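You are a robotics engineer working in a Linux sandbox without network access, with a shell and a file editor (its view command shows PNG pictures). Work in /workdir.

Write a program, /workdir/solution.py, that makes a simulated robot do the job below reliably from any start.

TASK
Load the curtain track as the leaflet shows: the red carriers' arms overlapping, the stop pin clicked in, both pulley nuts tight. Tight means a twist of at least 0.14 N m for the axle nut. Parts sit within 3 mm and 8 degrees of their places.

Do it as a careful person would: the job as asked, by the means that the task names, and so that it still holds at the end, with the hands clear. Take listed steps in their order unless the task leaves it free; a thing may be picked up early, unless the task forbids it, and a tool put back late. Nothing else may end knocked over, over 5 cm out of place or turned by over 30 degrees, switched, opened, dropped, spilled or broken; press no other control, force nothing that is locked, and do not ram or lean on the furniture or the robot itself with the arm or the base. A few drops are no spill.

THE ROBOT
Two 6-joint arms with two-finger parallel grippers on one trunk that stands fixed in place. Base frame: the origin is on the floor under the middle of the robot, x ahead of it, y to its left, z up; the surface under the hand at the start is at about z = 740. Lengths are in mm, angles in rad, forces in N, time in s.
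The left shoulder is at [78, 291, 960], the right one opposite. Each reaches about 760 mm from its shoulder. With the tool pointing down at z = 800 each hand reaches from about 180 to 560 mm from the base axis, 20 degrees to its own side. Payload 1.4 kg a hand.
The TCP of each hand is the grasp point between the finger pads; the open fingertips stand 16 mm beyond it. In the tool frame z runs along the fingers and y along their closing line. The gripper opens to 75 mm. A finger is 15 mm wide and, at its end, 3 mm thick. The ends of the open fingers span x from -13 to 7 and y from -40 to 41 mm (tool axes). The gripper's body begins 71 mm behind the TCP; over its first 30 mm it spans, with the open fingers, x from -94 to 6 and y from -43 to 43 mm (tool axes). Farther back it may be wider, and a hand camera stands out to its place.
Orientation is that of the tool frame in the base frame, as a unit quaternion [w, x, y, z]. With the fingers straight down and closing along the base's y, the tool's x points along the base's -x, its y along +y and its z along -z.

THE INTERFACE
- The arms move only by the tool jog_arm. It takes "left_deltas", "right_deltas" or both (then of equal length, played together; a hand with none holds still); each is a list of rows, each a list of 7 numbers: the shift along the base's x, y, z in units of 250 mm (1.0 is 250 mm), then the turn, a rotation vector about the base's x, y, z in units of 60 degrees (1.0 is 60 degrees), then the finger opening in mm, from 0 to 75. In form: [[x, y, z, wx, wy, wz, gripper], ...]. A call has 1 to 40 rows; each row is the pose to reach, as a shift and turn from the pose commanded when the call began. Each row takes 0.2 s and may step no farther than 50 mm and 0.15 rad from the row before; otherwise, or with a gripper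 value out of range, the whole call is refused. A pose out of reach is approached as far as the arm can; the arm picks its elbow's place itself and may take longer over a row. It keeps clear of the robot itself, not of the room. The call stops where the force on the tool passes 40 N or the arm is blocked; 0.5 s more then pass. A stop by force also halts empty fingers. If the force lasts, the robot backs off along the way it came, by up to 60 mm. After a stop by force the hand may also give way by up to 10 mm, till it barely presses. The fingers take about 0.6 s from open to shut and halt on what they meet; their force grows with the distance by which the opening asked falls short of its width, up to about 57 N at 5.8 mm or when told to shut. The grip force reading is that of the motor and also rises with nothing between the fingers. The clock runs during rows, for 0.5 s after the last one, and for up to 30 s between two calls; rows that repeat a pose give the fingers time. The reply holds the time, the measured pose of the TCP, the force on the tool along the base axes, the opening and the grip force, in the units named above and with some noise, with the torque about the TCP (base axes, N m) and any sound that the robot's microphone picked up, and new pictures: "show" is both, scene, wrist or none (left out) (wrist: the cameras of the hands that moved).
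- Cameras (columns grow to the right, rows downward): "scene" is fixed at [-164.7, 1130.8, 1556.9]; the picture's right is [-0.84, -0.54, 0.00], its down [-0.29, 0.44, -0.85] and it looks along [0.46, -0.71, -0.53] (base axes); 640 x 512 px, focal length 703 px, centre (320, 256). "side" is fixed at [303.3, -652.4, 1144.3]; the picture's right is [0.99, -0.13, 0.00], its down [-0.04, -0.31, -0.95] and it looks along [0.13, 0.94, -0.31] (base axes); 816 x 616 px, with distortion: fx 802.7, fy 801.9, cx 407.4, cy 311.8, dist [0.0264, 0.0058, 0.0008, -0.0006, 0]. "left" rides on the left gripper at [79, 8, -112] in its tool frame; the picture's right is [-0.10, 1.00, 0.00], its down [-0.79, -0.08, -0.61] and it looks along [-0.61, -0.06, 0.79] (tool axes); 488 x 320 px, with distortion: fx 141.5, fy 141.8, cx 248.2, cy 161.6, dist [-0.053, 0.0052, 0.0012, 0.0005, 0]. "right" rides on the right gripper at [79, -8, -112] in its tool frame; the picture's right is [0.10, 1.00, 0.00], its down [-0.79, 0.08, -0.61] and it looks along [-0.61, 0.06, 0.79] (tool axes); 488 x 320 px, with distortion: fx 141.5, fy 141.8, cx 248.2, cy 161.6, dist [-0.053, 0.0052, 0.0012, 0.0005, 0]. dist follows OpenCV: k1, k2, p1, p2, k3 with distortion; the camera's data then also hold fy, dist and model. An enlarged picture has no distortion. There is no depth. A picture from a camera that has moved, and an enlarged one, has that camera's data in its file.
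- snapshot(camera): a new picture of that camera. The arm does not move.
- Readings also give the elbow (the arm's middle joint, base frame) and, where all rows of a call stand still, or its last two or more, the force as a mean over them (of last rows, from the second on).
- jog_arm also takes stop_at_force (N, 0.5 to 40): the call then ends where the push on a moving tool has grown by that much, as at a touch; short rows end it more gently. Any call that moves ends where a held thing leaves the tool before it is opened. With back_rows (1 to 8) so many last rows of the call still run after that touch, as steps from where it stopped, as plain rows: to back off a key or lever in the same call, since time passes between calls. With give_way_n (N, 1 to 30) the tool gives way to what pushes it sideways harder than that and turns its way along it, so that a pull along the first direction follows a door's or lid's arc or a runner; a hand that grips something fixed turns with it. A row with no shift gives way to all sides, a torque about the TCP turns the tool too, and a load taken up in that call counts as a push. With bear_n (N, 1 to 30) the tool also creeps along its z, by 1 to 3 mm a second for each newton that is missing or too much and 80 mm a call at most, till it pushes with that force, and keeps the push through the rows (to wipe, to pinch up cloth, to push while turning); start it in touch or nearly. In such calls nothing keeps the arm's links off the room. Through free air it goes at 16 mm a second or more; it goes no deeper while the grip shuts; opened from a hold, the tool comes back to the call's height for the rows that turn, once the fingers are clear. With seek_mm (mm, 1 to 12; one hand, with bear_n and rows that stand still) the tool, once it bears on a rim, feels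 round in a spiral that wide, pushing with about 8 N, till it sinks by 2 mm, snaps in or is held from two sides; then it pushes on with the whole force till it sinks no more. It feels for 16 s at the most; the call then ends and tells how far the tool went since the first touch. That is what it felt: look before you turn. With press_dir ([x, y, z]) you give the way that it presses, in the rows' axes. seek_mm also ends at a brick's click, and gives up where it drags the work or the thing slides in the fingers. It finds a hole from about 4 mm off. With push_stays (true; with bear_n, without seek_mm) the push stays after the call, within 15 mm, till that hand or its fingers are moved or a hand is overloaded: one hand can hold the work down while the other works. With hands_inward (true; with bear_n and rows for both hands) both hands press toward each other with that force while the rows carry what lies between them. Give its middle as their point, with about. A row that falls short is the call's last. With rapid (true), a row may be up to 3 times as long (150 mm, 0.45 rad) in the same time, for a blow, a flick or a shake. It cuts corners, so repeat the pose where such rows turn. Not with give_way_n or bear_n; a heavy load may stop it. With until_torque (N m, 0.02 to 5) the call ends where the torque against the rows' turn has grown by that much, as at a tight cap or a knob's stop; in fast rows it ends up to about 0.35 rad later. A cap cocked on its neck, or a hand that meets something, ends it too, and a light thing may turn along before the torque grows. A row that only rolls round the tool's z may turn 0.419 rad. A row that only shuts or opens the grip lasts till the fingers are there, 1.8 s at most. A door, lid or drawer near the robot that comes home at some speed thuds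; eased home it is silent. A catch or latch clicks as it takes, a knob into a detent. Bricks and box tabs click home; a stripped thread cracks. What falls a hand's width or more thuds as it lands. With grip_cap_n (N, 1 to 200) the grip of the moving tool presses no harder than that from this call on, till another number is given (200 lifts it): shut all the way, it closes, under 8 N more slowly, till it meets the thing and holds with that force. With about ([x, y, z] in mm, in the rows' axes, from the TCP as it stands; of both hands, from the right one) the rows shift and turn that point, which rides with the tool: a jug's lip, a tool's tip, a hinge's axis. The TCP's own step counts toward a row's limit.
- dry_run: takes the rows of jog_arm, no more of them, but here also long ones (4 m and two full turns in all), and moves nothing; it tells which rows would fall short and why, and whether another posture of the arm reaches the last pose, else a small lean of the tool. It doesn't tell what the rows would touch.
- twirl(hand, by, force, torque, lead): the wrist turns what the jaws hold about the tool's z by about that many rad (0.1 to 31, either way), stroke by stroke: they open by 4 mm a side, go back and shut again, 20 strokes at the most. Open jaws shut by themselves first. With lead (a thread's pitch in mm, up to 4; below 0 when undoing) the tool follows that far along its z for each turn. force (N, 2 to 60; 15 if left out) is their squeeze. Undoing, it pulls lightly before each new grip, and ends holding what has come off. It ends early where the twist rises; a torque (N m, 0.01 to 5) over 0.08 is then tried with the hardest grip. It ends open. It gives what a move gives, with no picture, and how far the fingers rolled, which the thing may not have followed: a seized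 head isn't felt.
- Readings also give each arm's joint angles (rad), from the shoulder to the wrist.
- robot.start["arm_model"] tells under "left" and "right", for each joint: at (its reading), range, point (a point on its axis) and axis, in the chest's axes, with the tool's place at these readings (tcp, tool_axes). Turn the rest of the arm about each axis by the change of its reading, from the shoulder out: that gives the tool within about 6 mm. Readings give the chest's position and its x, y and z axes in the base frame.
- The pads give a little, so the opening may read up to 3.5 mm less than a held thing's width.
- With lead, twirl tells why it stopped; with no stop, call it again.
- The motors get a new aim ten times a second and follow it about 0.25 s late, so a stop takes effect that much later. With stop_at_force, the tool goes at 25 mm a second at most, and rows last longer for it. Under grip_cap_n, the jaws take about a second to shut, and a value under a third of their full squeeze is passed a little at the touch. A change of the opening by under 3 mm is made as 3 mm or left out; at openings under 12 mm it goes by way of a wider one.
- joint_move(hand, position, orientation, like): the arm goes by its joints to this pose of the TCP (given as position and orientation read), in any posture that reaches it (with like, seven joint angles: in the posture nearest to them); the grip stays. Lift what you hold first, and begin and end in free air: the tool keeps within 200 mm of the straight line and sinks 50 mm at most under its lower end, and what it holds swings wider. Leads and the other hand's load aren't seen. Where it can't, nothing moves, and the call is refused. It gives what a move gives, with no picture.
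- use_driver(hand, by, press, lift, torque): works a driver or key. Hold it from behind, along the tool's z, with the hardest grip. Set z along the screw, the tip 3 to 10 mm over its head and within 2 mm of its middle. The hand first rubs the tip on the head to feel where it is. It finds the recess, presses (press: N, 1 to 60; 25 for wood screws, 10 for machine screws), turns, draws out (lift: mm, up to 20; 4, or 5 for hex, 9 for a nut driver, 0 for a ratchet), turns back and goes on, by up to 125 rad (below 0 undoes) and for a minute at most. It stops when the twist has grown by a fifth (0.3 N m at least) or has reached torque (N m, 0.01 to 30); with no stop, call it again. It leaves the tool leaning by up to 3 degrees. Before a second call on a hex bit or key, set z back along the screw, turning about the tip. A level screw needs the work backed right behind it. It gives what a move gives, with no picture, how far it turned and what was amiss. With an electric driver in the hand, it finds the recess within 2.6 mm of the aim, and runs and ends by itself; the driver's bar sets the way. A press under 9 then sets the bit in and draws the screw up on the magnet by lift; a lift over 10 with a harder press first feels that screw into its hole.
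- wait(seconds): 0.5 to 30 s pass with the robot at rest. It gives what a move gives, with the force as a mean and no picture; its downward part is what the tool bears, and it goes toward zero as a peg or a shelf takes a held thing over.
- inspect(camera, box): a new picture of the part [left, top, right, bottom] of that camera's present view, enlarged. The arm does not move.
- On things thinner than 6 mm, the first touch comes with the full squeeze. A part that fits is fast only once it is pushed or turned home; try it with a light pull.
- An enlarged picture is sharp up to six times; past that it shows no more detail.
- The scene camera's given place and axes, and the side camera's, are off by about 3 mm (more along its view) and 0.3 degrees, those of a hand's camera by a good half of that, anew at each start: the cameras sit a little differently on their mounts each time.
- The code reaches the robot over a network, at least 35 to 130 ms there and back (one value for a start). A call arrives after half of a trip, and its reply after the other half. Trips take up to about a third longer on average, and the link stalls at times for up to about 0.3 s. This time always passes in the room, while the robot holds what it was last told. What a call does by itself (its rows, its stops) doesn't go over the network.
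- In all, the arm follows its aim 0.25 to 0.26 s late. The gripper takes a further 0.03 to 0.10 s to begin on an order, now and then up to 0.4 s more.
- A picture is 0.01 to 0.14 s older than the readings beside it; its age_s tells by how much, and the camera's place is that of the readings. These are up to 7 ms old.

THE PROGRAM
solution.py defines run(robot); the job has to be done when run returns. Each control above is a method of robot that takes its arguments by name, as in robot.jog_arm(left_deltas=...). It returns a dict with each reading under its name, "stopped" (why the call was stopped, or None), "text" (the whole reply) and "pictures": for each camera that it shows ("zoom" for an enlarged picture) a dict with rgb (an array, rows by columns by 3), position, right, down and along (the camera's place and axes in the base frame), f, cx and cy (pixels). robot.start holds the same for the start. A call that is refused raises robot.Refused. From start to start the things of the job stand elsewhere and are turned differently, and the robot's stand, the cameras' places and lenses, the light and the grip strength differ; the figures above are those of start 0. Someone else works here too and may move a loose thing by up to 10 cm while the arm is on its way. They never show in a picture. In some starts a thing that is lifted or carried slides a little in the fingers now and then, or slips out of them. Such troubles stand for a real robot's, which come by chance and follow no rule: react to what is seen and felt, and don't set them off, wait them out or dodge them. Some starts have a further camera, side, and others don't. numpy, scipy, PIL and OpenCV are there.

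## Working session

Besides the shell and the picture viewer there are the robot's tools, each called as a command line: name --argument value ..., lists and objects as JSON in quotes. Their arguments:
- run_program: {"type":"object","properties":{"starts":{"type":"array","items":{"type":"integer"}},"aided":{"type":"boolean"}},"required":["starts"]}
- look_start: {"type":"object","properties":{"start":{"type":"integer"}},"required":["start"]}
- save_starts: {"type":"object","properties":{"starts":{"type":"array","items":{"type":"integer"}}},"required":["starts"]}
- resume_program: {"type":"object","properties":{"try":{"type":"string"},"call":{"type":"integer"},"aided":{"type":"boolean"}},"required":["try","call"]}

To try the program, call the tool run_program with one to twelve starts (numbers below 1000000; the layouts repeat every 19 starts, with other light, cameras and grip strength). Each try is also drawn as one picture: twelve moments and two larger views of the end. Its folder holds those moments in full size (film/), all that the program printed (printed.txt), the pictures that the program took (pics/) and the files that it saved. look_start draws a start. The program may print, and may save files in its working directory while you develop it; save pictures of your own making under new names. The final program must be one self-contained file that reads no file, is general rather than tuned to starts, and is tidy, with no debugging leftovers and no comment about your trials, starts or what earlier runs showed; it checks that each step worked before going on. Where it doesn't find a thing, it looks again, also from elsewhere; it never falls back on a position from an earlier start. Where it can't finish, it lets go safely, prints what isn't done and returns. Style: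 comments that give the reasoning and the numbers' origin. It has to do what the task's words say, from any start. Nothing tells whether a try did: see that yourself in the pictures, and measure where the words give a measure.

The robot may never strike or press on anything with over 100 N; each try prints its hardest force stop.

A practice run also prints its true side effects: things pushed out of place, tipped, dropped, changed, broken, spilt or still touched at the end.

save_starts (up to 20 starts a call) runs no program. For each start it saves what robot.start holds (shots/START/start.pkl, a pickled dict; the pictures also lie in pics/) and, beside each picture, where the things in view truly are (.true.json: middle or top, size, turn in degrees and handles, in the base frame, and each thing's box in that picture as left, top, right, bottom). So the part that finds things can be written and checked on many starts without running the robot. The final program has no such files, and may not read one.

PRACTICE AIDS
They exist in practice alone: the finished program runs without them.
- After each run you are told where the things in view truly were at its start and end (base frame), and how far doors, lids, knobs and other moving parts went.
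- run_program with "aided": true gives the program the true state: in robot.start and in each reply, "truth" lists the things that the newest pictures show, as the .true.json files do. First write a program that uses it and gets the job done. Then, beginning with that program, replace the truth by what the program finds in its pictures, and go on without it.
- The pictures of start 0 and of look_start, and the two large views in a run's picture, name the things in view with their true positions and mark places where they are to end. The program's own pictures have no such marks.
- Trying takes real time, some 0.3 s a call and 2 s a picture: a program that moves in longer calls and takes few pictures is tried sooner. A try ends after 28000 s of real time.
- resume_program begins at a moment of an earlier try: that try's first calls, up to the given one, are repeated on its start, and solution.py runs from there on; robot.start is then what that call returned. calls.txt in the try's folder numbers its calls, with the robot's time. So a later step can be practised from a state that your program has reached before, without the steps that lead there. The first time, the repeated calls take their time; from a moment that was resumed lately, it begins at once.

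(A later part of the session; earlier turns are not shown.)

```bash
cd /workdir && cat src/60_handling.py
```

```text
# ---------------------------------------------------------------------------------------------
# Finding, taking and carrying the loose parts
# ---------------------------------------------------------------------------------------------

# T: the hand in the part's axes; width: the part's there; gap: how much wider the fingers open;
# room: how near they then come to other things.
Grip = namedtuple("Grip", "merit T width gap room")


class Handling(Bench):
    """Gets loose parts into the hand, wherever they stand or have fallen."""

    HOVER = 35.0     # the hand stops this far over a part to look at it
    GAP = 16.0       # the fingers open by this much more than the part is wide
    ROOM = 6.0       # a gap that plain moves are sure to keep
    HOLD = 20.0      # N; ample for parts of a few grams

    def __init__(self, robot):
        super().__init__(robot)
        self.surveys = 0

    def held_by(self, arm):
        return next((part for part in self.parts if part.holder is arm), None)

    def missing(self, kind):
        return kind.count - sum(part.kind is kind for part in self.parts)

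    def clears_wrist(self, arm, hand):
        """The wrist's motor, which the hand's shape leaves out, reaches about 48 mm from the fifth joint."""
        joint = arm.chain.frames(arm.calibration.joints(hand, arm.q)[0])[1][4:5]
        bodies, least = self.bodies(but=[self.held_by(arm)]), 48 + 10
        return all(shape.distance(apply(inv(T), joint), least) >= least for shape, T in bodies)

    def travel(self, arm, goal, opening=None):
        """Goes up, across and down to a pose, higher than any part that may stand on the table."""
        part = self.held_by(arm)
        movers = [(hand_shape(round(max(arm.opening, opening or 0)), True), np.eye(4))]
        movers += [(part.shape, part.in_hand)] if part else []
        bodies = self.bodies(but=[part])

        def raised(T, height):
            lowest = min(shape.lowest(T @ U) for shape, U in movers)
            return arm.nearest(above(T, max(0, TABLE_Z + height - lowest)))

        for height in GLIDER.high[2] + np.array([14, 34, 14 + FLOOR_Z, 90]):
            A, B = raised(arm.hand, height), raised(goal, height)
            way = arm.way(A, B)
            shares = np.linspace(0, 1, 24 // len(way))
            passes = [between(*leg, share) for leg in zip([A, *way], way) for share in shares]
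            if (all(clearance(shape, T @ U, bodies) > 10 for T in passes for shape, U in movers)
                    and all(self.clears_wrist(arm, T) for T in passes)):
                break
        if A[2, 3] > arm.hand[2, 3] + 3:
            arm.move(A, speed=100)
        arm.move(*way, goal, opening=opening)

    def rest(self, arm):
        """A pose up and aside, out of the other hand's way."""
        return pose((300, 380 if arm is self.left else -380, 980)) @ tool(0, 0)

    def park(self, arm):
        if np.linalg.norm((arm.hand - self.rest(arm))[:3, 3]) > 40:
            self.travel(arm, self.rest(arm))

    def make_room(self, arm):
        self.park(self.right if arm is self.left else self.left)

    def survey(self, needed):
        """Looks the table over for the parts that are not accounted for, each time from other places.

        From the second time on it also looks under the track, and for fallen parts of the needed kind.
        """
        again, aside = self.surveys > 0, (0, -30, 30, -15, 15)[self.surveys % 5]
        self.surveys += 1
        # Each station: the arm, its y and z in the track's axes, its heading and its lean.
        stations = [(self.right, -160, 200, 0, 0), (self.right, -110, 140, 120, 0), (self.left, 260, 210, 0, 0),
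                    (self.left, 90, 200, 0, 0), (self.left, 220, 150, -110, 0), (self.left, 440, 200, 0, 0)]
        stations += [(self.left, y, 90, 0, 45) for y in (500, 350, 200, 50) if again]
        table, charts = apply(self.track, grid(np.arange(-260, 120, 4), np.arange(-300, 620, 4), [0])), []
        for arm, y, z, heading, lean in stations:
            choices = [self.on_track(x, y + aside, z) @ tool(heading * DEG, lean * DEG)
                       for x in range(-30 if heading else -130, -300, -15)]
            station = next((T for T in choices if arm.joints_for(T) is not None), None)
            if station is None:
                continue
            self.make_room(arm)
            self.travel(arm, station, opening=75)
            if not arm.calibrated:
                self.measure_mount(arm)
            below = upright(*(arm.hand @ arm.mount)[:2, 3], TABLE_Z, heading * DEG)
            field = apply(below, grid((220, 400) if lean else (-20, 270), (-170, 170), (0, 40)))
            views = [arm.picture(), arm.picture(field, margin=0)]
            if self.sight_track(arm, views, wide=not arm.calibrated):
                arm.calibrated = True
            if arm.calibrated:
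                charts.append(Chart(views[1], table, self.bodies(), self.hands()))
        for kind in (PINS, CARRIERS, PULLEYS, GLIDERS, NUTS) if charts else ():
            self.find_parts(kind, charts, table, thorough=again and kind is needed)

    def find_parts(self, kind, charts, table, thorough):
        """Looks for parts that stand on the table; if thorough, also for any fallen over or onto something."""
        around = np.array(ANY_HEADING) * DEG
        yaws = {GLIDERS: around[6:18], CARRIERS: around}.get(kind, [0])
        shape, searches = kind.shape, [(table, yaws)]
        if kind is PINS and not self.blocks:  # the kit comes with the pin standing in a block
            shape, searches = PIN_IN_BLOCK, [(table + (0, 0, PIN_IN_BLOCK_Z), yaws)]
        elif thorough:
            searches += [(table, around if np.linalg.norm(fall) < 3 else [0], fall) for fall in kind.falls]
            searches.append((tops(self.bodies(but=[p for p in self.parts if p.kind is not PULLEYS]), table), yaws))
        for T in spot(shape, self.missing(kind), charts, searches):
            part = Part(kind, T)
            self.parts.append(part)
            if kind is PINS and not part.fallen and not part.perched:
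                self.blocks = self.blocks or [(PIN_BLOCK, upright(*T[:2, 3], TABLE_Z, yaw_of(self.track)))]
                T[2, 3] = TABLE_Z + PIN_IN_BLOCK_Z * (clearance(PIN, T, self.blocks) < 0)
                for chart in charts:
                    chart.blank(self.blocks[0])

    def reaches(self, arm, hand, way_out=(0, 0, 0)):
        """Whether an arm can take this pose and lift a part from there."""
        lifted = above(shifted(hand, way_out), 75)
        return (arm.joints_for(hand) is not None and arm.joints_for(lifted, spare=0.6) is not None
                and self.clears_wrist(arm, hand))

    def room_for_hand(self, part, hand, width, gap, way_out=(0, 0, 0)):
        """How near a hand passes to other things, up to ROOM, that comes down to a part, shuts and draws it out."""
        stages = [(width + gap, above(hand, height)) for height in (self.HOVER, 20, 10, 0)] + [(width, hand)]
        if np.any(way_out):
            out = shifted(hand, way_out)
            stages += [(width, T) for T in (between(hand, out, 0.5), out, above(out, 15), above(out, 30))]
        bodies = self.bodies(but=[part])
        return min(clearance(hand_shape(round(opening), True), T, bodies, self.ROOM) for opening, T in stages)

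    def clears_table(self, hand):
        """The fingertips may just touch the table; the gripper's body and camera have to stay off it."""
        points = hand_shape(40, True).skeleton
        return (apply(hand, points)[:, 2] > TABLE_Z + np.where(points[:, 2] < -20, self.ROOM, -1.5)).all()

    def grips_for(self, arm, part, headings, leans, least_room):
        """The grips by which an arm can take a part, best first.

        Where room is short the fingers open less, and sit a little askew or off the part's middle.
        """
        natural = (heading_of(part.T[:3, 3] - arm.chain.points[0]) - yaw_of(part.T)) / DEG
        way_out, grips = self.way_out(part), []
        for heading, lean, skew in grid(headings, leans, (0, -12, 12) if part.kind in RUNNERS else [0]):
            if not self.reaches(arm, part.T @ part.kind.grip(heading + skew, lean), way_out):
                continue
            for gap, forward in grid((self.GAP, 9), (0, -3, 3, -6, 6)):
                T = part.kind.grip(heading + skew, lean, forward)
                room = self.room_for_hand(part, part.T @ T, part.kind.width, gap, way_out)
                fuss = (abs(wrap(heading - natural, 360)) / 50 + abs(lean - leans[0]) / 20 + abs(skew) / 10
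                        + abs(forward) / 6 + (self.GAP - gap) / 10)
                if room > least_room:
                    grips.append(Grip(room - fuss, T, part.kind.width, gap, room))
                if room >= self.ROOM:
                    break
        return sorted(grips, key=lambda grip: -grip.merit)

    def grips_for_fallen(self, arm, part):
        """The grips by which an arm can take a fallen part; best are those that come most from its top."""
        way_out, body, grips = self.way_out(part), [part.body], []
        level = [(z, part.T[:3, axis], width) for z, axis, width in part.kind.handles if abs(part.T[2, axis]) < 0.5]
        for (rank, (z, closing, width)), side, lean in product(enumerate(level), (-90, 90), range(-29, 50, 7)):
            shape, heading = hand_shape(round(width + self.GAP), True), heading_of(closing) + side * DEG
            hand = pose(apply(part.T, (0, 0, z))) @ tool(heading, lean * DEG) @ PINCH
            hand = above(hand, max(0, TABLE_Z + 0.5 - shape.lowest(hand)))
            if width == FOOT_HEIGHT:  # one finger has to stay above the stem
                hand = next((T for T in (above(hand, h) for h in range(20)) if clearance(shape, T, body) > 1), hand)
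            if not self.clears_table(hand) or not self.reaches(arm, hand, way_out):
                continue
            T, room = inv(part.T) @ hand, self.room_for_hand(part, hand, width, self.GAP, way_out)
            if room > -1 and clearance(shape, hand, body) > 0.5:
                grips.append(Grip(room - rank - 4 * T[2, 2], T, width, self.GAP, room))
        return sorted(grips, key=lambda grip: -grip.merit)

    def way_out(self, part):
        """How far to draw a part along the table before it can be lifted: it may reach under the track."""
        bodies = self.bodies(but=[part])

        def merit(by):
            drawn = min(clearance(part.shape, shifted(part.T, share * by), bodies, 1.5) for share in (0.3, 0.6))
            lifted = min(clearance(part.shape, above(shifted(part.T, by), h), bodies[:1], 6) for h in range(8, 60, 8))
            return 2 * drawn + lifted - 0.03 * np.linalg.norm(by)

        if clearance(part.shape, part.T, bodies[:1], 40) >= 40:
            return np.zeros(3)
        shifts = [by for length in (8, 16, 28, 45) for by in circle(length, 0, corners=8)]
        return max([np.zeros(3), *shifts], key=merit)

    def confirm(self, arm, part, reach):
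        """Measures a loose part anew. One that has been moved is forgotten, and so will be searched for."""
        fallen = part.fallen
        if not self.sight_part(arm, part, FALLEN if fallen else ON_TABLE, reach):
            self.parts.remove(part)
            raise Failure(f"a {part.kind.name} is no longer where it was")
        if part.fallen != fallen:
            raise Failure(f"the {part.kind.name} is the other way up")

    def take(self, part, arm, grip):
        """Picks a part up, looking twice on the way whether it is still there."""
        note("TAKE", arm.side, part.kind.name, part.T[:3, 3], yaw_of(part.T) / DEG, grip.merit, grip.gap, grip.room)  # DEV
        self.make_room(arm)
        self.travel(arm, above(part.T @ grip.T, self.HOVER), opening=grip.width + grip.gap)
        self.confirm(arm, part, reach=14)
        arm.move(above(part.T @ grip.T, 28), speed=60)
        if grip.room < self.ROOM or grip.gap < self.GAP:
            arm.aim(above(part.T @ grip.T, 28), (1, 1, 4))
        arm.move(part.T @ grip.T, speed=50)
        self.confirm(arm, part, reach=6)
        way_out = self.way_out(part)
        arm.aim(part.T @ grip.T, (1.5, 2, 1.5), tries=4)
        self.grasp(arm, part, grip.width)
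        free = shifted(arm.hand, way_out)
        if way_out.any():
            arm.move(free, speed=30)
            arm.aim(free, (2, 2, 4), tries=3)
        arm.move(above(free, 70), speed=80)

    def pinch(self, arm, part, width, force):
        """Shuts the fingers; their opening tells whether they have the part."""
        arm.fingers(0, force)
        if not -4 < arm.opening - width < 1.5:  # the pads give by up to 3.5 mm
            raise Failure(f"the fingers missed the {part.kind.name}")

    def grasp(self, arm, part, width):
        self.pinch(arm, part, width, self.HOLD)
        part.holder, part.in_hand = arm, inv(arm.hand) @ part.T
        if not part.fallen:  # the fingers draw it to their middle
            part.in_hand[1, 3] -= apply(part.in_hand, (0, 0, part.kind.grip_z))[1]

    def release(self, part, T, gap):
        """Lets go of a part that rests at T and rises from it."""
        arm = part.holder
        part.holder, part.T = None, T
        arm.fingers(max(part.kind.width, arm.opening) + gap)
        arm.move(above(arm.hand, self.HOVER), speed=60)

    def ways_to_stand(self, part, grip, headings):
        """How a part may be turned when it is stood on the table with this grip, the handiest way first."""
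        closing = grip[:3, 1]
        if abs(closing[2]) > 0.5:
            return []
        if part.kind not in RUNNERS:  # a round part is turned as suits the hand
            headings = [heading_of(closing) / DEG - 90]
        # Let go, a part rocks upright from up to about 44 degrees; the pin does not.
        tilts = (0, 10, -10, 20, -20, 28, -28) if part.fallen and part.kind is not PINS else [0]
        return [upright(0, 0, 0, (turn - heading) * DEG) @ part.shape.resting(closing * (1, 1, 0) * tilt * DEG)
                for tilt, turn, heading in grid(tilts, (0, 20, -20, 45, -45, 90, -90, 115, -115), headings)]

    def ways_to_lie(self, part):
        """A fallen part is laid on its side and across, since to the sides a hand can lean farthest."""
        if tilt_of(part.T) > 135 * DEG:
            sides = [part.shape.resting((0, tilt * DEG, 0)) for tilt in (95, -95, 105, -105)]
        else:
            sides = [part.shape.resting(turn_of(upright(0, 0, 0, -heading_of(part.T[:3, 2])) @ part.T))]
        return [upright(0, 0, 0, turn * DEG) @ side for side in sides for turn in (90, -90) if part.fallen]

    def place_for(self, arm, part, grip, ways):
        """The handiest place before the track, well clear of all else, to set a part down in one of these ways."""
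        bodies = self.bodies(but=[part])
        spots = sorted(grid(np.arange(-180, -70, 25), np.arange(-60, 480, 25)),
                       key=lambda xy: np.linalg.norm(xy - self.place_of(part)[:2]))
        ways = [way for way in ways if self.clears_table(above(way @ grip, TABLE_Z))]
        for T in (self.on_track(*xy, 0) @ way for way in ways for xy in spots):
            if (clearance(part.shape, T, bodies, 20) >= 20 and self.reaches(arm, T @ grip)
                    and self.room_for_hand(part, T @ grip, part.kind.width, self.GAP) >= self.ROOM):
                return T
        return None

    def set_down(self, part, headings):
        """Stands a held part on the table; if that cannot be, it is laid down, or put down as it hangs."""
        arm, grip = part.holder, inv(part.in_hand)
        hanging = part.shape.resting(turn_of(tool(0, 25 * DEG) @ part.in_hand))
        ways = [*self.ways_to_stand(part, grip, headings), *self.ways_to_lie(part), hanging]
        T = self.place_for(arm, part, grip, ways)
        if T is None:
            raise Failure(f"there is no place to set the {part.kind.name} down")
        note("SET DOWN", T[:3, 3], yaw_of(T) / DEG, tilt_of(T) / DEG, arm.joints_for(T @ inv(part.in_hand)))  # DEV
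        self.travel(arm, above(T, 20) @ grip)
        self.look(part)
        arm.aim(above(T, 20) @ inv(part.in_hand), (2, 2, 3), part.in_hand[:3, 3], tries=4)
        arm.move(above(T, -2) @ inv(part.in_hand), speed=30)
        self.release(part, part.settled(), self.GAP)

    def touches(self, part):
        """Where fingertips can drag a part: points of its top, how deep they hook in there, and that hold's merit.

        They tend to slip off near an edge, but under the track that may be all that they reach.
        """
        top = tops([part.body], part.T[:3, 3] + grid(steps(56, 1.5), steps(56, 1.5), [0]))
        touches = [(apply(part.T, (0, 0, DISC_HEIGHT)), 4, 24)] if part.kind in DISCS and not part.fallen else []
        for margin in (8, 3.2):
            all_round = (np.linalg.norm(grid(steps(margin, 1.5), steps(margin, 1.5)), axis=1) < margin).sum()
            inner = top[(np.linalg.norm(top - top[:, None], axis=2) < margin).sum(1) >= all_round]
            if len(inner):
                touches += [(inner[(inner @ way).argmax()], 0, 2 * margin) for way in circle(1, 0, corners=8)]
        return touches

    def choose_drag(self, part):
        """How a part is best drawn into the open: the arm, its shut hand over and on the part, and the shift."""
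        bodies, fingers = self.bodies(but=[part]), hand_shape(0, True)

        def gain(by):
            rubs = min(clearance(part.shape, shifted(part.T, share * by), bodies, 1) for share in (0.3, 0.6, 1))
            free = np.mean([clearance(part.shape, above(shifted(part.T, far * by), height), bodies, 20)
                            for far, height in product((1, 1.5), (0, FLOOR_Z - 7))])
            return 5 * rubs + 2 * free - 0.1 * by[0]

        def room(*hands):
            return min(clearance(fingers, hand, bodies, self.ROOM) for hand in hands)

        pulls = sorted(((gain(by), by) for by in circle(30, 0, corners=12)), key=lambda pull: -pull[0])[:4]
        best, most = None, -np.inf
        for (point, depth, hold), heading, lean in product(self.touches(part), steps(90, 15), (45, 25)):
            turn = tool(heading * DEG, lean * DEG)
            corners = apply(turn, fingers.skeleton)
            touching = shifted(turn, point - corners[corners[:, 2] < corners[:, 2].min() + 0.5].mean(0))
            over, on = above(touching, 5), above(touching, -depth)
            there = room(over, on)
            if there < 1 or not self.clears_table(on) or clearance(fingers, over, [part.body]) < 0:
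                continue
            for (merit, by), arm in product(pulls, self.arms):
                merit += hold
                if merit + 3 * there > most and self.reaches(arm, on, by):
                    least = min(there, room(shifted(over, by / 2)), self.room_for_hand(part, shifted(on, by), 0, 0))
                    if least >= 1 and merit + 3 * least > most:
                        best, most = (arm, over, on, by), merit + 3 * least
        if not best:
            self.parts.remove(part)  # it may have been seen wrongly, and so will be searched for anew
            raise Failure(f"no hand can get at the {part.kind.name} where it is")
        return best

    def drag(self, part):
        """Draws a part that cannot be gripped where it is along the table, with the fingertips pressed on it."""
        arm, over, on, by = self.choose_drag(part)
        note("DRAG", arm.side, on[:3, 3] - part.T[:3, 3], on[:3, 2] * 10, by)  # DEV
        self.make_room(arm)
        self.travel(arm, above(shifted(over, by), 15), opening=0)
        believed = part.T
        self.confirm(arm, part, reach=14)
        over, on = (shifted(T, (part.T - believed)[:3, 3]) for T in (over, on))
        arm.move(shifted(over, by), over, speed=20)
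        arm.aim(over, (1.2, 1.2, 2))
        arm.move(on, speed=20, down=2)
        arm.move(shifted(on, by), speed=20, down=3)
        part.T = shifted(part.T, (arm.hand - on)[:3, 3] * (0.8, 0.8, 0))  # the tips may slip a little
        arm.move(above(arm.hand, self.HOVER), speed=60)
        arm.fingers(part.kind.width + self.GAP)
        self.confirm(arm, part, reach=25)

    def choose_grip(self, arm, part, headings, leans):
        """A grip with which this arm can fit the part; else one by which either can move it nearer."""
        grips = [] if part.fallen else self.grips_for(arm, part, headings, leans, least_room=2)
        if grips:
            return arm, grips[0]
        helpers = sorted(self.arms, key=lambda a: np.linalg.norm(a.chain.points[0] - part.T[:3, 3]))
        for standing, helper in product((True, False) if part.fallen else [True], helpers):
            if part.fallen:
                grips = self.grips_for_fallen(helper, part)
            else:
                grips = self.grips_for(helper, part, part.kind.headings, (25, 20, 30, 10, 40, 0, 50), least_room=-1)
            for grip in grips:
                ways = self.ways_to_stand(part, grip.T, headings) if standing else self.ways_to_lie(part)
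                if self.place_for(helper, part, grip.T, ways) is not None:
                    return helper, grip
        return None

    def choose_part(self, kind, headings):
        """The loose part to go for next.

        One that has fallen onto the track is in the way and goes first; then those that face the right
        way, from the track's far end. One that has given trouble waits till the others have had a turn.
        """
        def order(part):
            facing = max(np.cos(yaw_of(part.T) + heading * DEG) for heading in headings) > 0
            return not part.perched, part.chosen, part.fallen, not facing, -part.T[1, 3]

        if self.missing(kind):
            self.survey(kind)
        loose = [part for part in self.parts if part.kind is kind and part.place is None]
        if not loose:
            raise Failure(f"no {kind.name} is to be seen")
        part = min(loose, key=order)
        part.chosen += 1
        return part

    def fetch(self, arm, kind, headings, leans):
        """Gets a loose part of this kind into the hand, with one of the grips that fitting it needs."""
        part = self.held_by(self.left) or self.held_by(self.right) or self.choose_part(kind, headings)
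        for _ in range(6):
            if not part.holder:
                choice = self.choose_grip(arm, part, headings, leans)
                if not choice:
                    self.drag(part)
                    continue
                self.take(part, *choice)
            self.look(part)
            off = min(np.linalg.norm(turn_of(part.in_hand @ kind.grip(heading, leans[0]))) for heading in headings)
            lean = np.arctan2(-part.in_hand[0, 2], -part.in_hand[2, 2]) / DEG
            if part.holder is arm and off < 20 * DEG and abs(lean - leans[0]) < 7:
                return part
            self.set_down(part, headings)
        raise Failure(f"the {kind.name} cannot be gripped as it has to be")
```

```bash
cd /workdir && cat src/20_shapes.py && cat src/50_bench.py
```

```text
# ---------------------------------------------------------------------------------------------
# The kit and the hand. Sizes are measured from enlarged pictures. Each thing's origin is under its
# middle; the track's is on the table under its mouth, with y running to the closed end and x
# towards the pulley axles.
# ---------------------------------------------------------------------------------------------

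TABLE_Z = 740.0
METAL, BLACK, WOOD, WHITE, RED, BLUE, BRASS, ORANGE, HAND = range(1, 10)

FLOOR_Z, LIP_Z = 40.0, 58.0     # the channel's floor and the top of its lips
CHANNEL_LENGTH, LEDGE_LENGTH = 360.0, 34.4
PIN_HOLE_Y = 20.8
AXLE_X, AXLE_YS = 52.0, (330.0, 40.0)
SHOULDER_Z, STUD_TOP_Z = 55.5, 67.1
FOOT_HEIGHT = 13.5              # the foot of a glider or carrier, which runs in the channel
EYE_Z, EYE_RADIUS = 44.0, 10.0  # the eye of a glider or carrier, by whose rim it is held
EYE_THICKNESS = 6.0
PULLEY_RADIUS, NUT_RADIUS, DISC_HEIGHT = 24.0, 13.0, 14.0
PIN_SHANK, PIN_LENGTH, PIN_HEAD_RADIUS = 25.0, 38.0, 10.0
PIN_IN_BLOCK_Z = 4.0            # height of the pin's tip while it stands in its wooden block
PIN_HOME_Z = LIP_Z - PIN_SHANK  # and when it is clicked in, its head on the lips


def track_shape():
    half, end = 16.8, CHANNEL_LENGTH
    solids = [box((-half, half), (-LEDGE_LENGTH, end + 4), (37, FLOOR_Z), METAL),
              box((-half, half), (end, end + 4), (FLOOR_Z, LIP_Z), BLACK)]
    for side in (-1, 1):
        solids += [box((side * 14, side * half), (0, end), (FLOOR_Z, 55), METAL),
                   box((side * 4.2, side * half), (0, end), (55, LIP_Z), METAL)]
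    for y in AXLE_YS:
        solids += [box((half, 74.8), (y - 19.9, y + 19.9), (37, FLOOR_Z), BLACK),
                   turned([(6, FLOOR_Z), (6, SHOULDER_Z - 1), (5, SHOULDER_Z)], METAL, AXLE_X, y),
                   turned([(3.9, SHOULDER_Z), (3.9, STUD_TOP_Z - 0.8), (3.1, STUD_TOP_Z)], METAL, AXLE_X, y)]
    for y in (99.6, 269.7):
        solids.append(box((-44.1, 44.1), (y - 18.4, y + 18.4), (0, 37), WOOD))
    return Shape(solids, [(circle(4, FLOOR_Z, 0, PIN_HOLE_Y), (0, 0, 1))])


def runner_shape(length, paint, with_arm):
    """A glider or a carrier: a foot with tapered ends, a stem and an eye. The arm points to -y."""
    def section(half, height, y):
        return [(-half, y, 0), (half, y, 0), (half, y, height), (-half, y, height)]

    def eye(radius, side):
        return circle(radius, side * EYE_THICKNESS / 2, 0, EYE_Z, corners=28)[:, [2, 0, 1]]

    end = length / 2
    solids = [Solid([section(11, 12, -end), section(13, FOOT_HEIGHT, 3 - end),
                     section(13, FOOT_HEIGHT, end - 3), section(11, 12, end)], paint),
              Solid([bevelled(3, 7, 1.5, 2, z) for z in (FOOT_HEIGHT, 38)], paint),
              Solid([eye(EYE_RADIUS, side) for side in (-1, 1)], paint, curved=True)]
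    if with_arm:
        solids += [box((7.1, 9.4), (-45.9, 5.9), (23.6, 35.4), paint),
                   box((2, 7.1), (-5, 5), (23.6, 35.4), paint, crisp=False)]
    return Shape(solids, [(eye(4.45, side), (side, 0, 0)) for side in (-1, 1)])


@lru_cache(maxsize=None)
def hand_shape(opening, bulky=False):
    """The gripper in tool axes as it looks, or, if bulky, with all of it that may bump into things."""
    # Sections of a finger: z, x from and to, and its two faces counted outward from the opening.
    sections = [(13.0, -4, 3.9, -0.3, 2.3), (11.8, -6.5, 6.4, -0.3, 2.5), (-12.3, -28, 6.3, 0.5, 6.8),
                (-28.1, -42.1, 6.3, 1.6, 13.1), (-56, -72, 6.3, 2, 25)]
    if bulky:  # the pads reach some 2 mm farther than the fingers seem to
        sections[:2] = [(15.0, -6, 6, 0, 3), (14.0, -7.5, 7, 0, 3.1)]
    solids = [box((-94, 6), (-50, 50), (-101, -56), HAND, crisp=False),
              Solid([circle(34, z, x=-44, corners=10) for z in (-190, -101)], HAND, crisp=False)]
    for side in (-1, 1):
        rings = [rectangle(x0, x1, side * (opening / 2 + inner), side * (opening / 2 + outer), z)
                 for z, x0, x1, inner, outer in sections]
        solids += [Solid(rings[:3], HAND), Solid(rings[2:4], HAND), Solid(rings[3:], HAND, crisp=False)]
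    if bulky:  # the camera, a cube behind its lens, and its stalk
        square = ((68, -120), (90, -104), (106, -125), (84, -141))
        solids += [Solid([[(x, y, z) for x, z in square] for y in (-22, 22)], HAND),
                   box((-12, 80), (-20, 20), (-145, -120), HAND)]
    return Shape(solids)


TRACK = track_shape()
GLIDER_LENGTH, CARRIER_LENGTH = 30.0, 44.0
GLIDER = runner_shape(GLIDER_LENGTH, WHITE, with_arm=False)
CARRIER = runner_shape(CARRIER_LENGTH, RED, with_arm=True)
PULLEY = Shape([turned([(PULLEY_RADIUS, 0), (PULLEY_RADIUS, 2), (15, 7)], BLUE),
                turned([(15, 7), (PULLEY_RADIUS, 12), (PULLEY_RADIUS, DISC_HEIGHT)], BLUE),
                turned([(18.5, 2), (18.5, 12)], BLUE, crisp=False)], [(circle(6.5, DISC_HEIGHT), (0, 0, 1))])
NUT = Shape([turned([(8, 0), (8, 4)], BRASS), turned([(NUT_RADIUS, 4), (NUT_RADIUS, DISC_HEIGHT)], BRASS)],
            [(circle(4.3, DISC_HEIGHT), (0, 0, 1)), (circle(4.3, 0), (0, 0, -1))])
PIN = Shape([turned([(2, 0), (3.1, 2), (3.1, PIN_SHANK)], METAL),
             turned([(PIN_HEAD_RADIUS, PIN_SHANK), (PIN_HEAD_RADIUS, PIN_LENGTH - 0.8),
                     (PIN_HEAD_RADIUS - 0.8, PIN_LENGTH)], ORANGE)])
PIN_BLOCK = Shape([box((-20, 20), (-20, 20), (0, 18.5), WOOD)])
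PIN_IN_BLOCK = Shape([turned([(20, 0), (20, PIN_BLOCK.high[2] - PIN_IN_BLOCK_Z)], WOOD, crisp=False), *PIN.solids])


# ---------------------------------------------------------------------------------------------
# The bench: what is believed to stand where
# ---------------------------------------------------------------------------------------------

class Kind:
    """A sort of part: how many the kit has, and at what height, how wide and from which headings it is gripped.

    For one that has fallen over, `falls` are the turns by which it may lie (degrees, give or take 8) and
    `handles` where it can be gripped then: how far up it, along which of its axes, and how wide it is there.
    """

    def __init__(self, name, shape, count, grip_z, width, headings, falls, handles):
        self.name, self.shape, self.count = name, shape, count
        self.grip_z, self.width, self.headings = grip_z, width, headings
        self.falls, self.handles = np.array(falls) * DEG, handles

    def grip(self, heading, lean, forward=0.0):
        """The hand's pose in the part's axes."""
        return upright(0, 0, self.grip_z, heading * DEG) @ pose((forward, 0, 0)) @ tool(0, lean * DEG) @ PINCH


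def runner_kind(name, shape, count, falls):
    eye, foot = 2 * EYE_RADIUS, shape.solids[0]
    handles = [(EYE_Z, 1, eye), (EYE_Z + 4, 1, eye), (EYE_Z, 0, EYE_THICKNESS)]
    handles += [(FOOT_HEIGHT / 2, axis, size) for axis, size in enumerate(foot.high - foot.low)]
    return Kind(name, shape, count, EYE_Z - 1.5, eye, (0, 180), falls, handles)


def round_kind(name, shape, count, below_top, radius, falls):
    height = shape.high[2]
    handles = [(height - 5, 1, 2 * radius), (height / 2, 2, height)]
    return Kind(name, shape, count, height - below_top, 2 * radius, ANY_HEADING, falls, handles)


PINCH = pose((-1, 0, -9))  # a part is taken 6 mm from the fingers' ends
ANY_HEADING = range(-180, 180, 15)
GLIDERS = runner_kind("glider", GLIDER, 8, falls=[(0, 97, 0), (97, 0, 0)])
CARRIERS = runner_kind("carrier", CARRIER, 2, falls=[(0, 95, 0), (0, -97, 0), (-103, 0, 0)])
PINS = round_kind("stop pin", PIN, 1, 3, PIN_HEAD_RADIUS, falls=[(0, 90, 0), (0, 180, 0)])
PULLEYS = round_kind("pulley", PULLEY, 2, 1.5, PULLEY_RADIUS, falls=[(0, 90, 0)])
NUTS = round_kind("nut", NUT, 2, 3.5, NUT_RADIUS, falls=[(0, 90, 0), (0, 180, 0)])
RUNNERS, DISCS = (GLIDERS, CARRIERS), (PULLEYS, NUTS)

# How far a part may be from where it is believed: shifts and turns along the table's axes.
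ON_TABLE = (6, 6, 0.2, 0.003, 0.003, 0.2)
FALLEN = (6, 6, 2, 0.07, 0.07, 0.2)
IN_CHANNEL = (0.7, 6, 0.2, 0.003, 0.003, 0.03)
ON_AXIS = (0.7, 0.7, 4, 0.02, 0.02, 0.001)


class Part:
    """One part of the kit; T is its pose while no hand holds it."""

    def __init__(self, kind, T):
        self.kind, self.shape, self.T = kind, kind.shape, T
        self.place = None    # once it is in or on the track: how far along it belongs
        self.holder = None   # the arm that holds it
        self.in_hand = None  # its pose in that hand's axes
        self.chosen = 0      # how often a hand has gone for it

    @property
    def pose(self):
        return self.holder.hand @ self.in_hand if self.holder else self.T

    @property
    def body(self):
        return self.shape, self.pose

    @property
    def fallen(self):
        return tilt_of(self.T) > 45 * DEG

    @property
    def perched(self):
        return self.shape.lowest(self.T) > TABLE_Z + 10

    def settled(self):
        """Its pose once it is let go on the table and has rocked to the nearest tilt at which it can rest."""
        tilt, most = tilt_of(self.pose), 104 if self.kind in RUNNERS else 90  # a runner's eye may sink to the table
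        rest = np.clip(tilt, 90 * DEG, most * DEG) if tilt > 45 * DEG else 0
        rock = pose(turn=unit(np.cross(self.pose[:3, 2], (0, 0, 1))) * (tilt - rest))
        return upright(*self.pose[:2, 3], TABLE_Z) @ self.shape.resting(turn_of(rock @ self.pose))


class Bench:
    """The track, the parts and the arms, and how the cameras measure them against each other."""

    FIXED = np.diag(np.array([0.05, 0.05, 0.05, 1e-4, 1e-4, 1e-4]) ** 2)  # the track is the datum for all else

    def __init__(self, robot):
        self.robot = robot
        self.left, self.right = self.arms = Arm(robot, "left"), Arm(robot, "right")
        self.track = None
        self.parts = []
        self.blocks = []  # the pin's block, once it is found

    def on_track(self, x, y, z, yaw=0.0):
        """The pose that has this place in the track's axes."""
        return self.track @ upright(x, y, z, yaw)

    def place_of(self, part):
        return apply(inv(self.track), part.pose[:3, 3])

    def bodies(self, but=()):
        return [(TRACK, self.track), *self.blocks] + [part.body for part in self.parts if part not in but]

    def hands(self):
        return [(hand_shape(round(arm.opening)), arm.hand) for arm in self.arms]

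    def find_track(self, least):
        """Looks for the track, lying across in front of the robot, with the fixed cameras."""
        poses = [upright(x, y, TABLE_Z, yaw) for x, y, yaw in grid((500, 600), (-50, 50, 150), steps(12, 2) * DEG)]
        for camera in [c for c in ("scene", "side") if c in self.robot.start["pictures"]]:
            view = View(self.robot.snapshot(camera=camera)["pictures"][camera])
            reach = 70 * view.focal[0] / np.linalg.norm(view.eye - (550, 200, TABLE_Z))
            fits = []
            for T in search(view, TRACK, poses, reach, 1.5, keep=6):
                ray = apply(T, (0, CHANNEL_LENGTH / 2, LIP_Z)) - view.eye
                T = shifted(T, ray * (TABLE_Z - T[2, 3]) / ray[2])
                fits.append(Fit([view], TRACK, T, [20, 20, 0.1, 0.002, 0.002, 0.05], scales=(2, 1.5, 1, 0.7)))
            fit = max(fits, key=lambda f: f.support)
            note("track", camera, fit.T[:2, 3], yaw_of(fit.T), fit.support)  # DEV
            if fit.support > least:
                self.track = upright(*fit.T[:2, 3], TABLE_Z, yaw_of(fit.T))
                return True
        return False

    def measure_mount(self, arm):
        """The camera sits a little off on the hand; the fingers in its picture tell by how much."""
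        shape = hand_shape(round(arm.opening))
        view = arm.picture(apply(arm.hand, grid((-20, 7), (-50, 50), (-28, 14))))
        fit = locate([view], shape, [arm.hand], [1.7, 1.7, 1.7, 0.003, 0.003, 0.003], reach=6)
        note("mount", arm.side, to_six(inv(arm.hand) @ fit.T), fit.support, fit=fit)  # DEV
        if fit.support > 0.6:
            arm.mount = inv(fit.T) @ view.T
        return fit.support > 0.6

    def sight_track(self, arm, views, wide=False):
        """Corrects the arm's calibration by where the track shows in these views from its camera."""
        def in_the_way(track):
            moved = track @ inv(self.track)
            return [(p.shape, p.pose if p.holder else moved @ p.T) for p in self.parts] + self.hands()

        calibration = arm.calibration
        G = calibration.slopes(arm.q, arm.drag, self.track)
        doubt = G @ calibration.covariance @ G.T + self.FIXED
        guesses, camera = [self.track], views[0].T
        if wide:  # the hand may be up to some 8 degrees from its reading
            guesses += [camera @ pose((0, 0, z), (0, pan * DEG, roll * DEG)) @ inv(camera) @ self.track
                        for z, pan, roll in grid(steps(9, 9), steps(3, 3), steps(8, 2))]
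        reach, tries = (60, 8) if wide else (9, 2)
        rough = locate(views[:1], TRACK, guesses, doubt, reach, in_the_way(self.track), tries)
        fit = Fit(views, TRACK, self.track, doubt, in_the_way(rough.T), (6, 3, 2, 1.3, 0.9), rough.T)
        note("sight", arm.side, to_six(inv(arm.hand) @ self.track @ inv(fit.T) @ arm.hand) * [1, 1, 1, 57, 57, 57], fit.support, fit.count, fit=fit)  # DEV
        if fit.support < (0.58 if wide else 0.53) or fit.count < 80:  # a wide search has more luck
            return False
        calibration.learn(arm.q, arm.drag, self.track, self.FIXED, fit)
        for view in views:
            view.T = arm.hand @ arm.mount
        return True

    def close_up(self, arm, part, margin):
        """An enlarged view of a part and so many mm round it, with the calibration brought up to date."""
        low, high = part.shape.low - margin, part.shape.high + margin
        whole, view = arm.picture(), arm.picture(apply(part.pose, grid(*zip(low, high))), margin=0)
        if len(Outline(whole, TRACK, self.track, self.hands())) > 100 and not self.sight_track(arm, [whole, view]):
            arm.calibration.distrust()
            self.sight_track(arm, [whole, view], wide=True)
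        return view

    def sight_part(self, arm, part, doubt, reach):
        """Measures a part from close by; False if it does not stand within reach of where it was."""
        view, calibration = self.close_up(arm, part, reach + 5), arm.calibration
        others = self.bodies(but=[part]) + self.hands()
        if part.kind is NUTS and part.place is None and abs(part.T[2, 2]) > 0.7:
            # Only from close by does its collar tell which way up a nut is.
            ways_up = part.T, part.T @ pose((0, 0, DISC_HEIGHT), (0, np.pi, 0))
            supports = [locate([view], NUT, [T], along_table(T, FALLEN), reach, others).support for T in ways_up]
            part.T = ways_up[np.argmax(supports)]
        own = along_table(part.T, doubt)
        G = calibration.slopes(arm.q, arm.drag, part.T)
        fit = locate([view], part.shape, [part.T], G @ calibration.covariance @ G.T + own, reach, others)
        note("part", to_six(inv(part.T) @ fit.T) * [1, 1, 1, 57, 57, 57], fit.support, fit.count, fit=fit)  # DEV
        if fit.support > 0.5:
            part.T = calibration.learn(arm.q, arm.drag, part.T, own, fit)
        return fit.support > 0.5

    def fit_held(self, part, view, swing):
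        """Looks for a part in the fingers, where it may have swung by up to so many degrees."""
        pinch = pose((0, 0, part.kind.grip_z), -turn_of(part.in_hand))
        turns = sorted(grid(steps(swing / 2, 12), steps(swing, 12), [0]) * DEG, key=np.linalg.norm)
        guesses = [part.pose @ pinch @ pose(turn=turn) @ inv(pinch) for turn in turns]
        doubt = (1 + swing / 4) * np.array([1, 1, 1, 0.03, 0.03, 0.03])
        fit = locate([view], part.shape, guesses, doubt, 6 + swing / 8, self.bodies(but=[part]) + self.hands(),
                     tries=2 + swing // 8)
        note("held", to_six(inv(part.pose) @ fit.T) * [1, 1, 1, 57, 57, 57], fit.support, fit.count, fit=fit)  # DEV
        return fit

    def look(self, part):
        """Measures a held part against the track and the hand; gives its place in the track's axes."""
        view, best, score = self.close_up(part.holder, part, 15), None, 0.4
        for swing in (0, 12, 60):
            fit = self.fit_held(part, view, swing)
            luck = 0.012 * np.sqrt(swing)  # a wider search finds more edges by chance
            if fit.support - luck > score:
                best, score = fit, fit.support - luck
            if score > 0.55:
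                break
        if not best:
            raise Failure(f"the {part.kind.name} is not to be seen in the fingers")
        part.in_hand = inv(part.holder.hand) @ best.T
        note("AT", self.place_of(part), part.pose[:2, 2] * 57, wrap(yaw_of(part.pose), np.pi) * 57)  # DEV
        return self.place_of(part)
```

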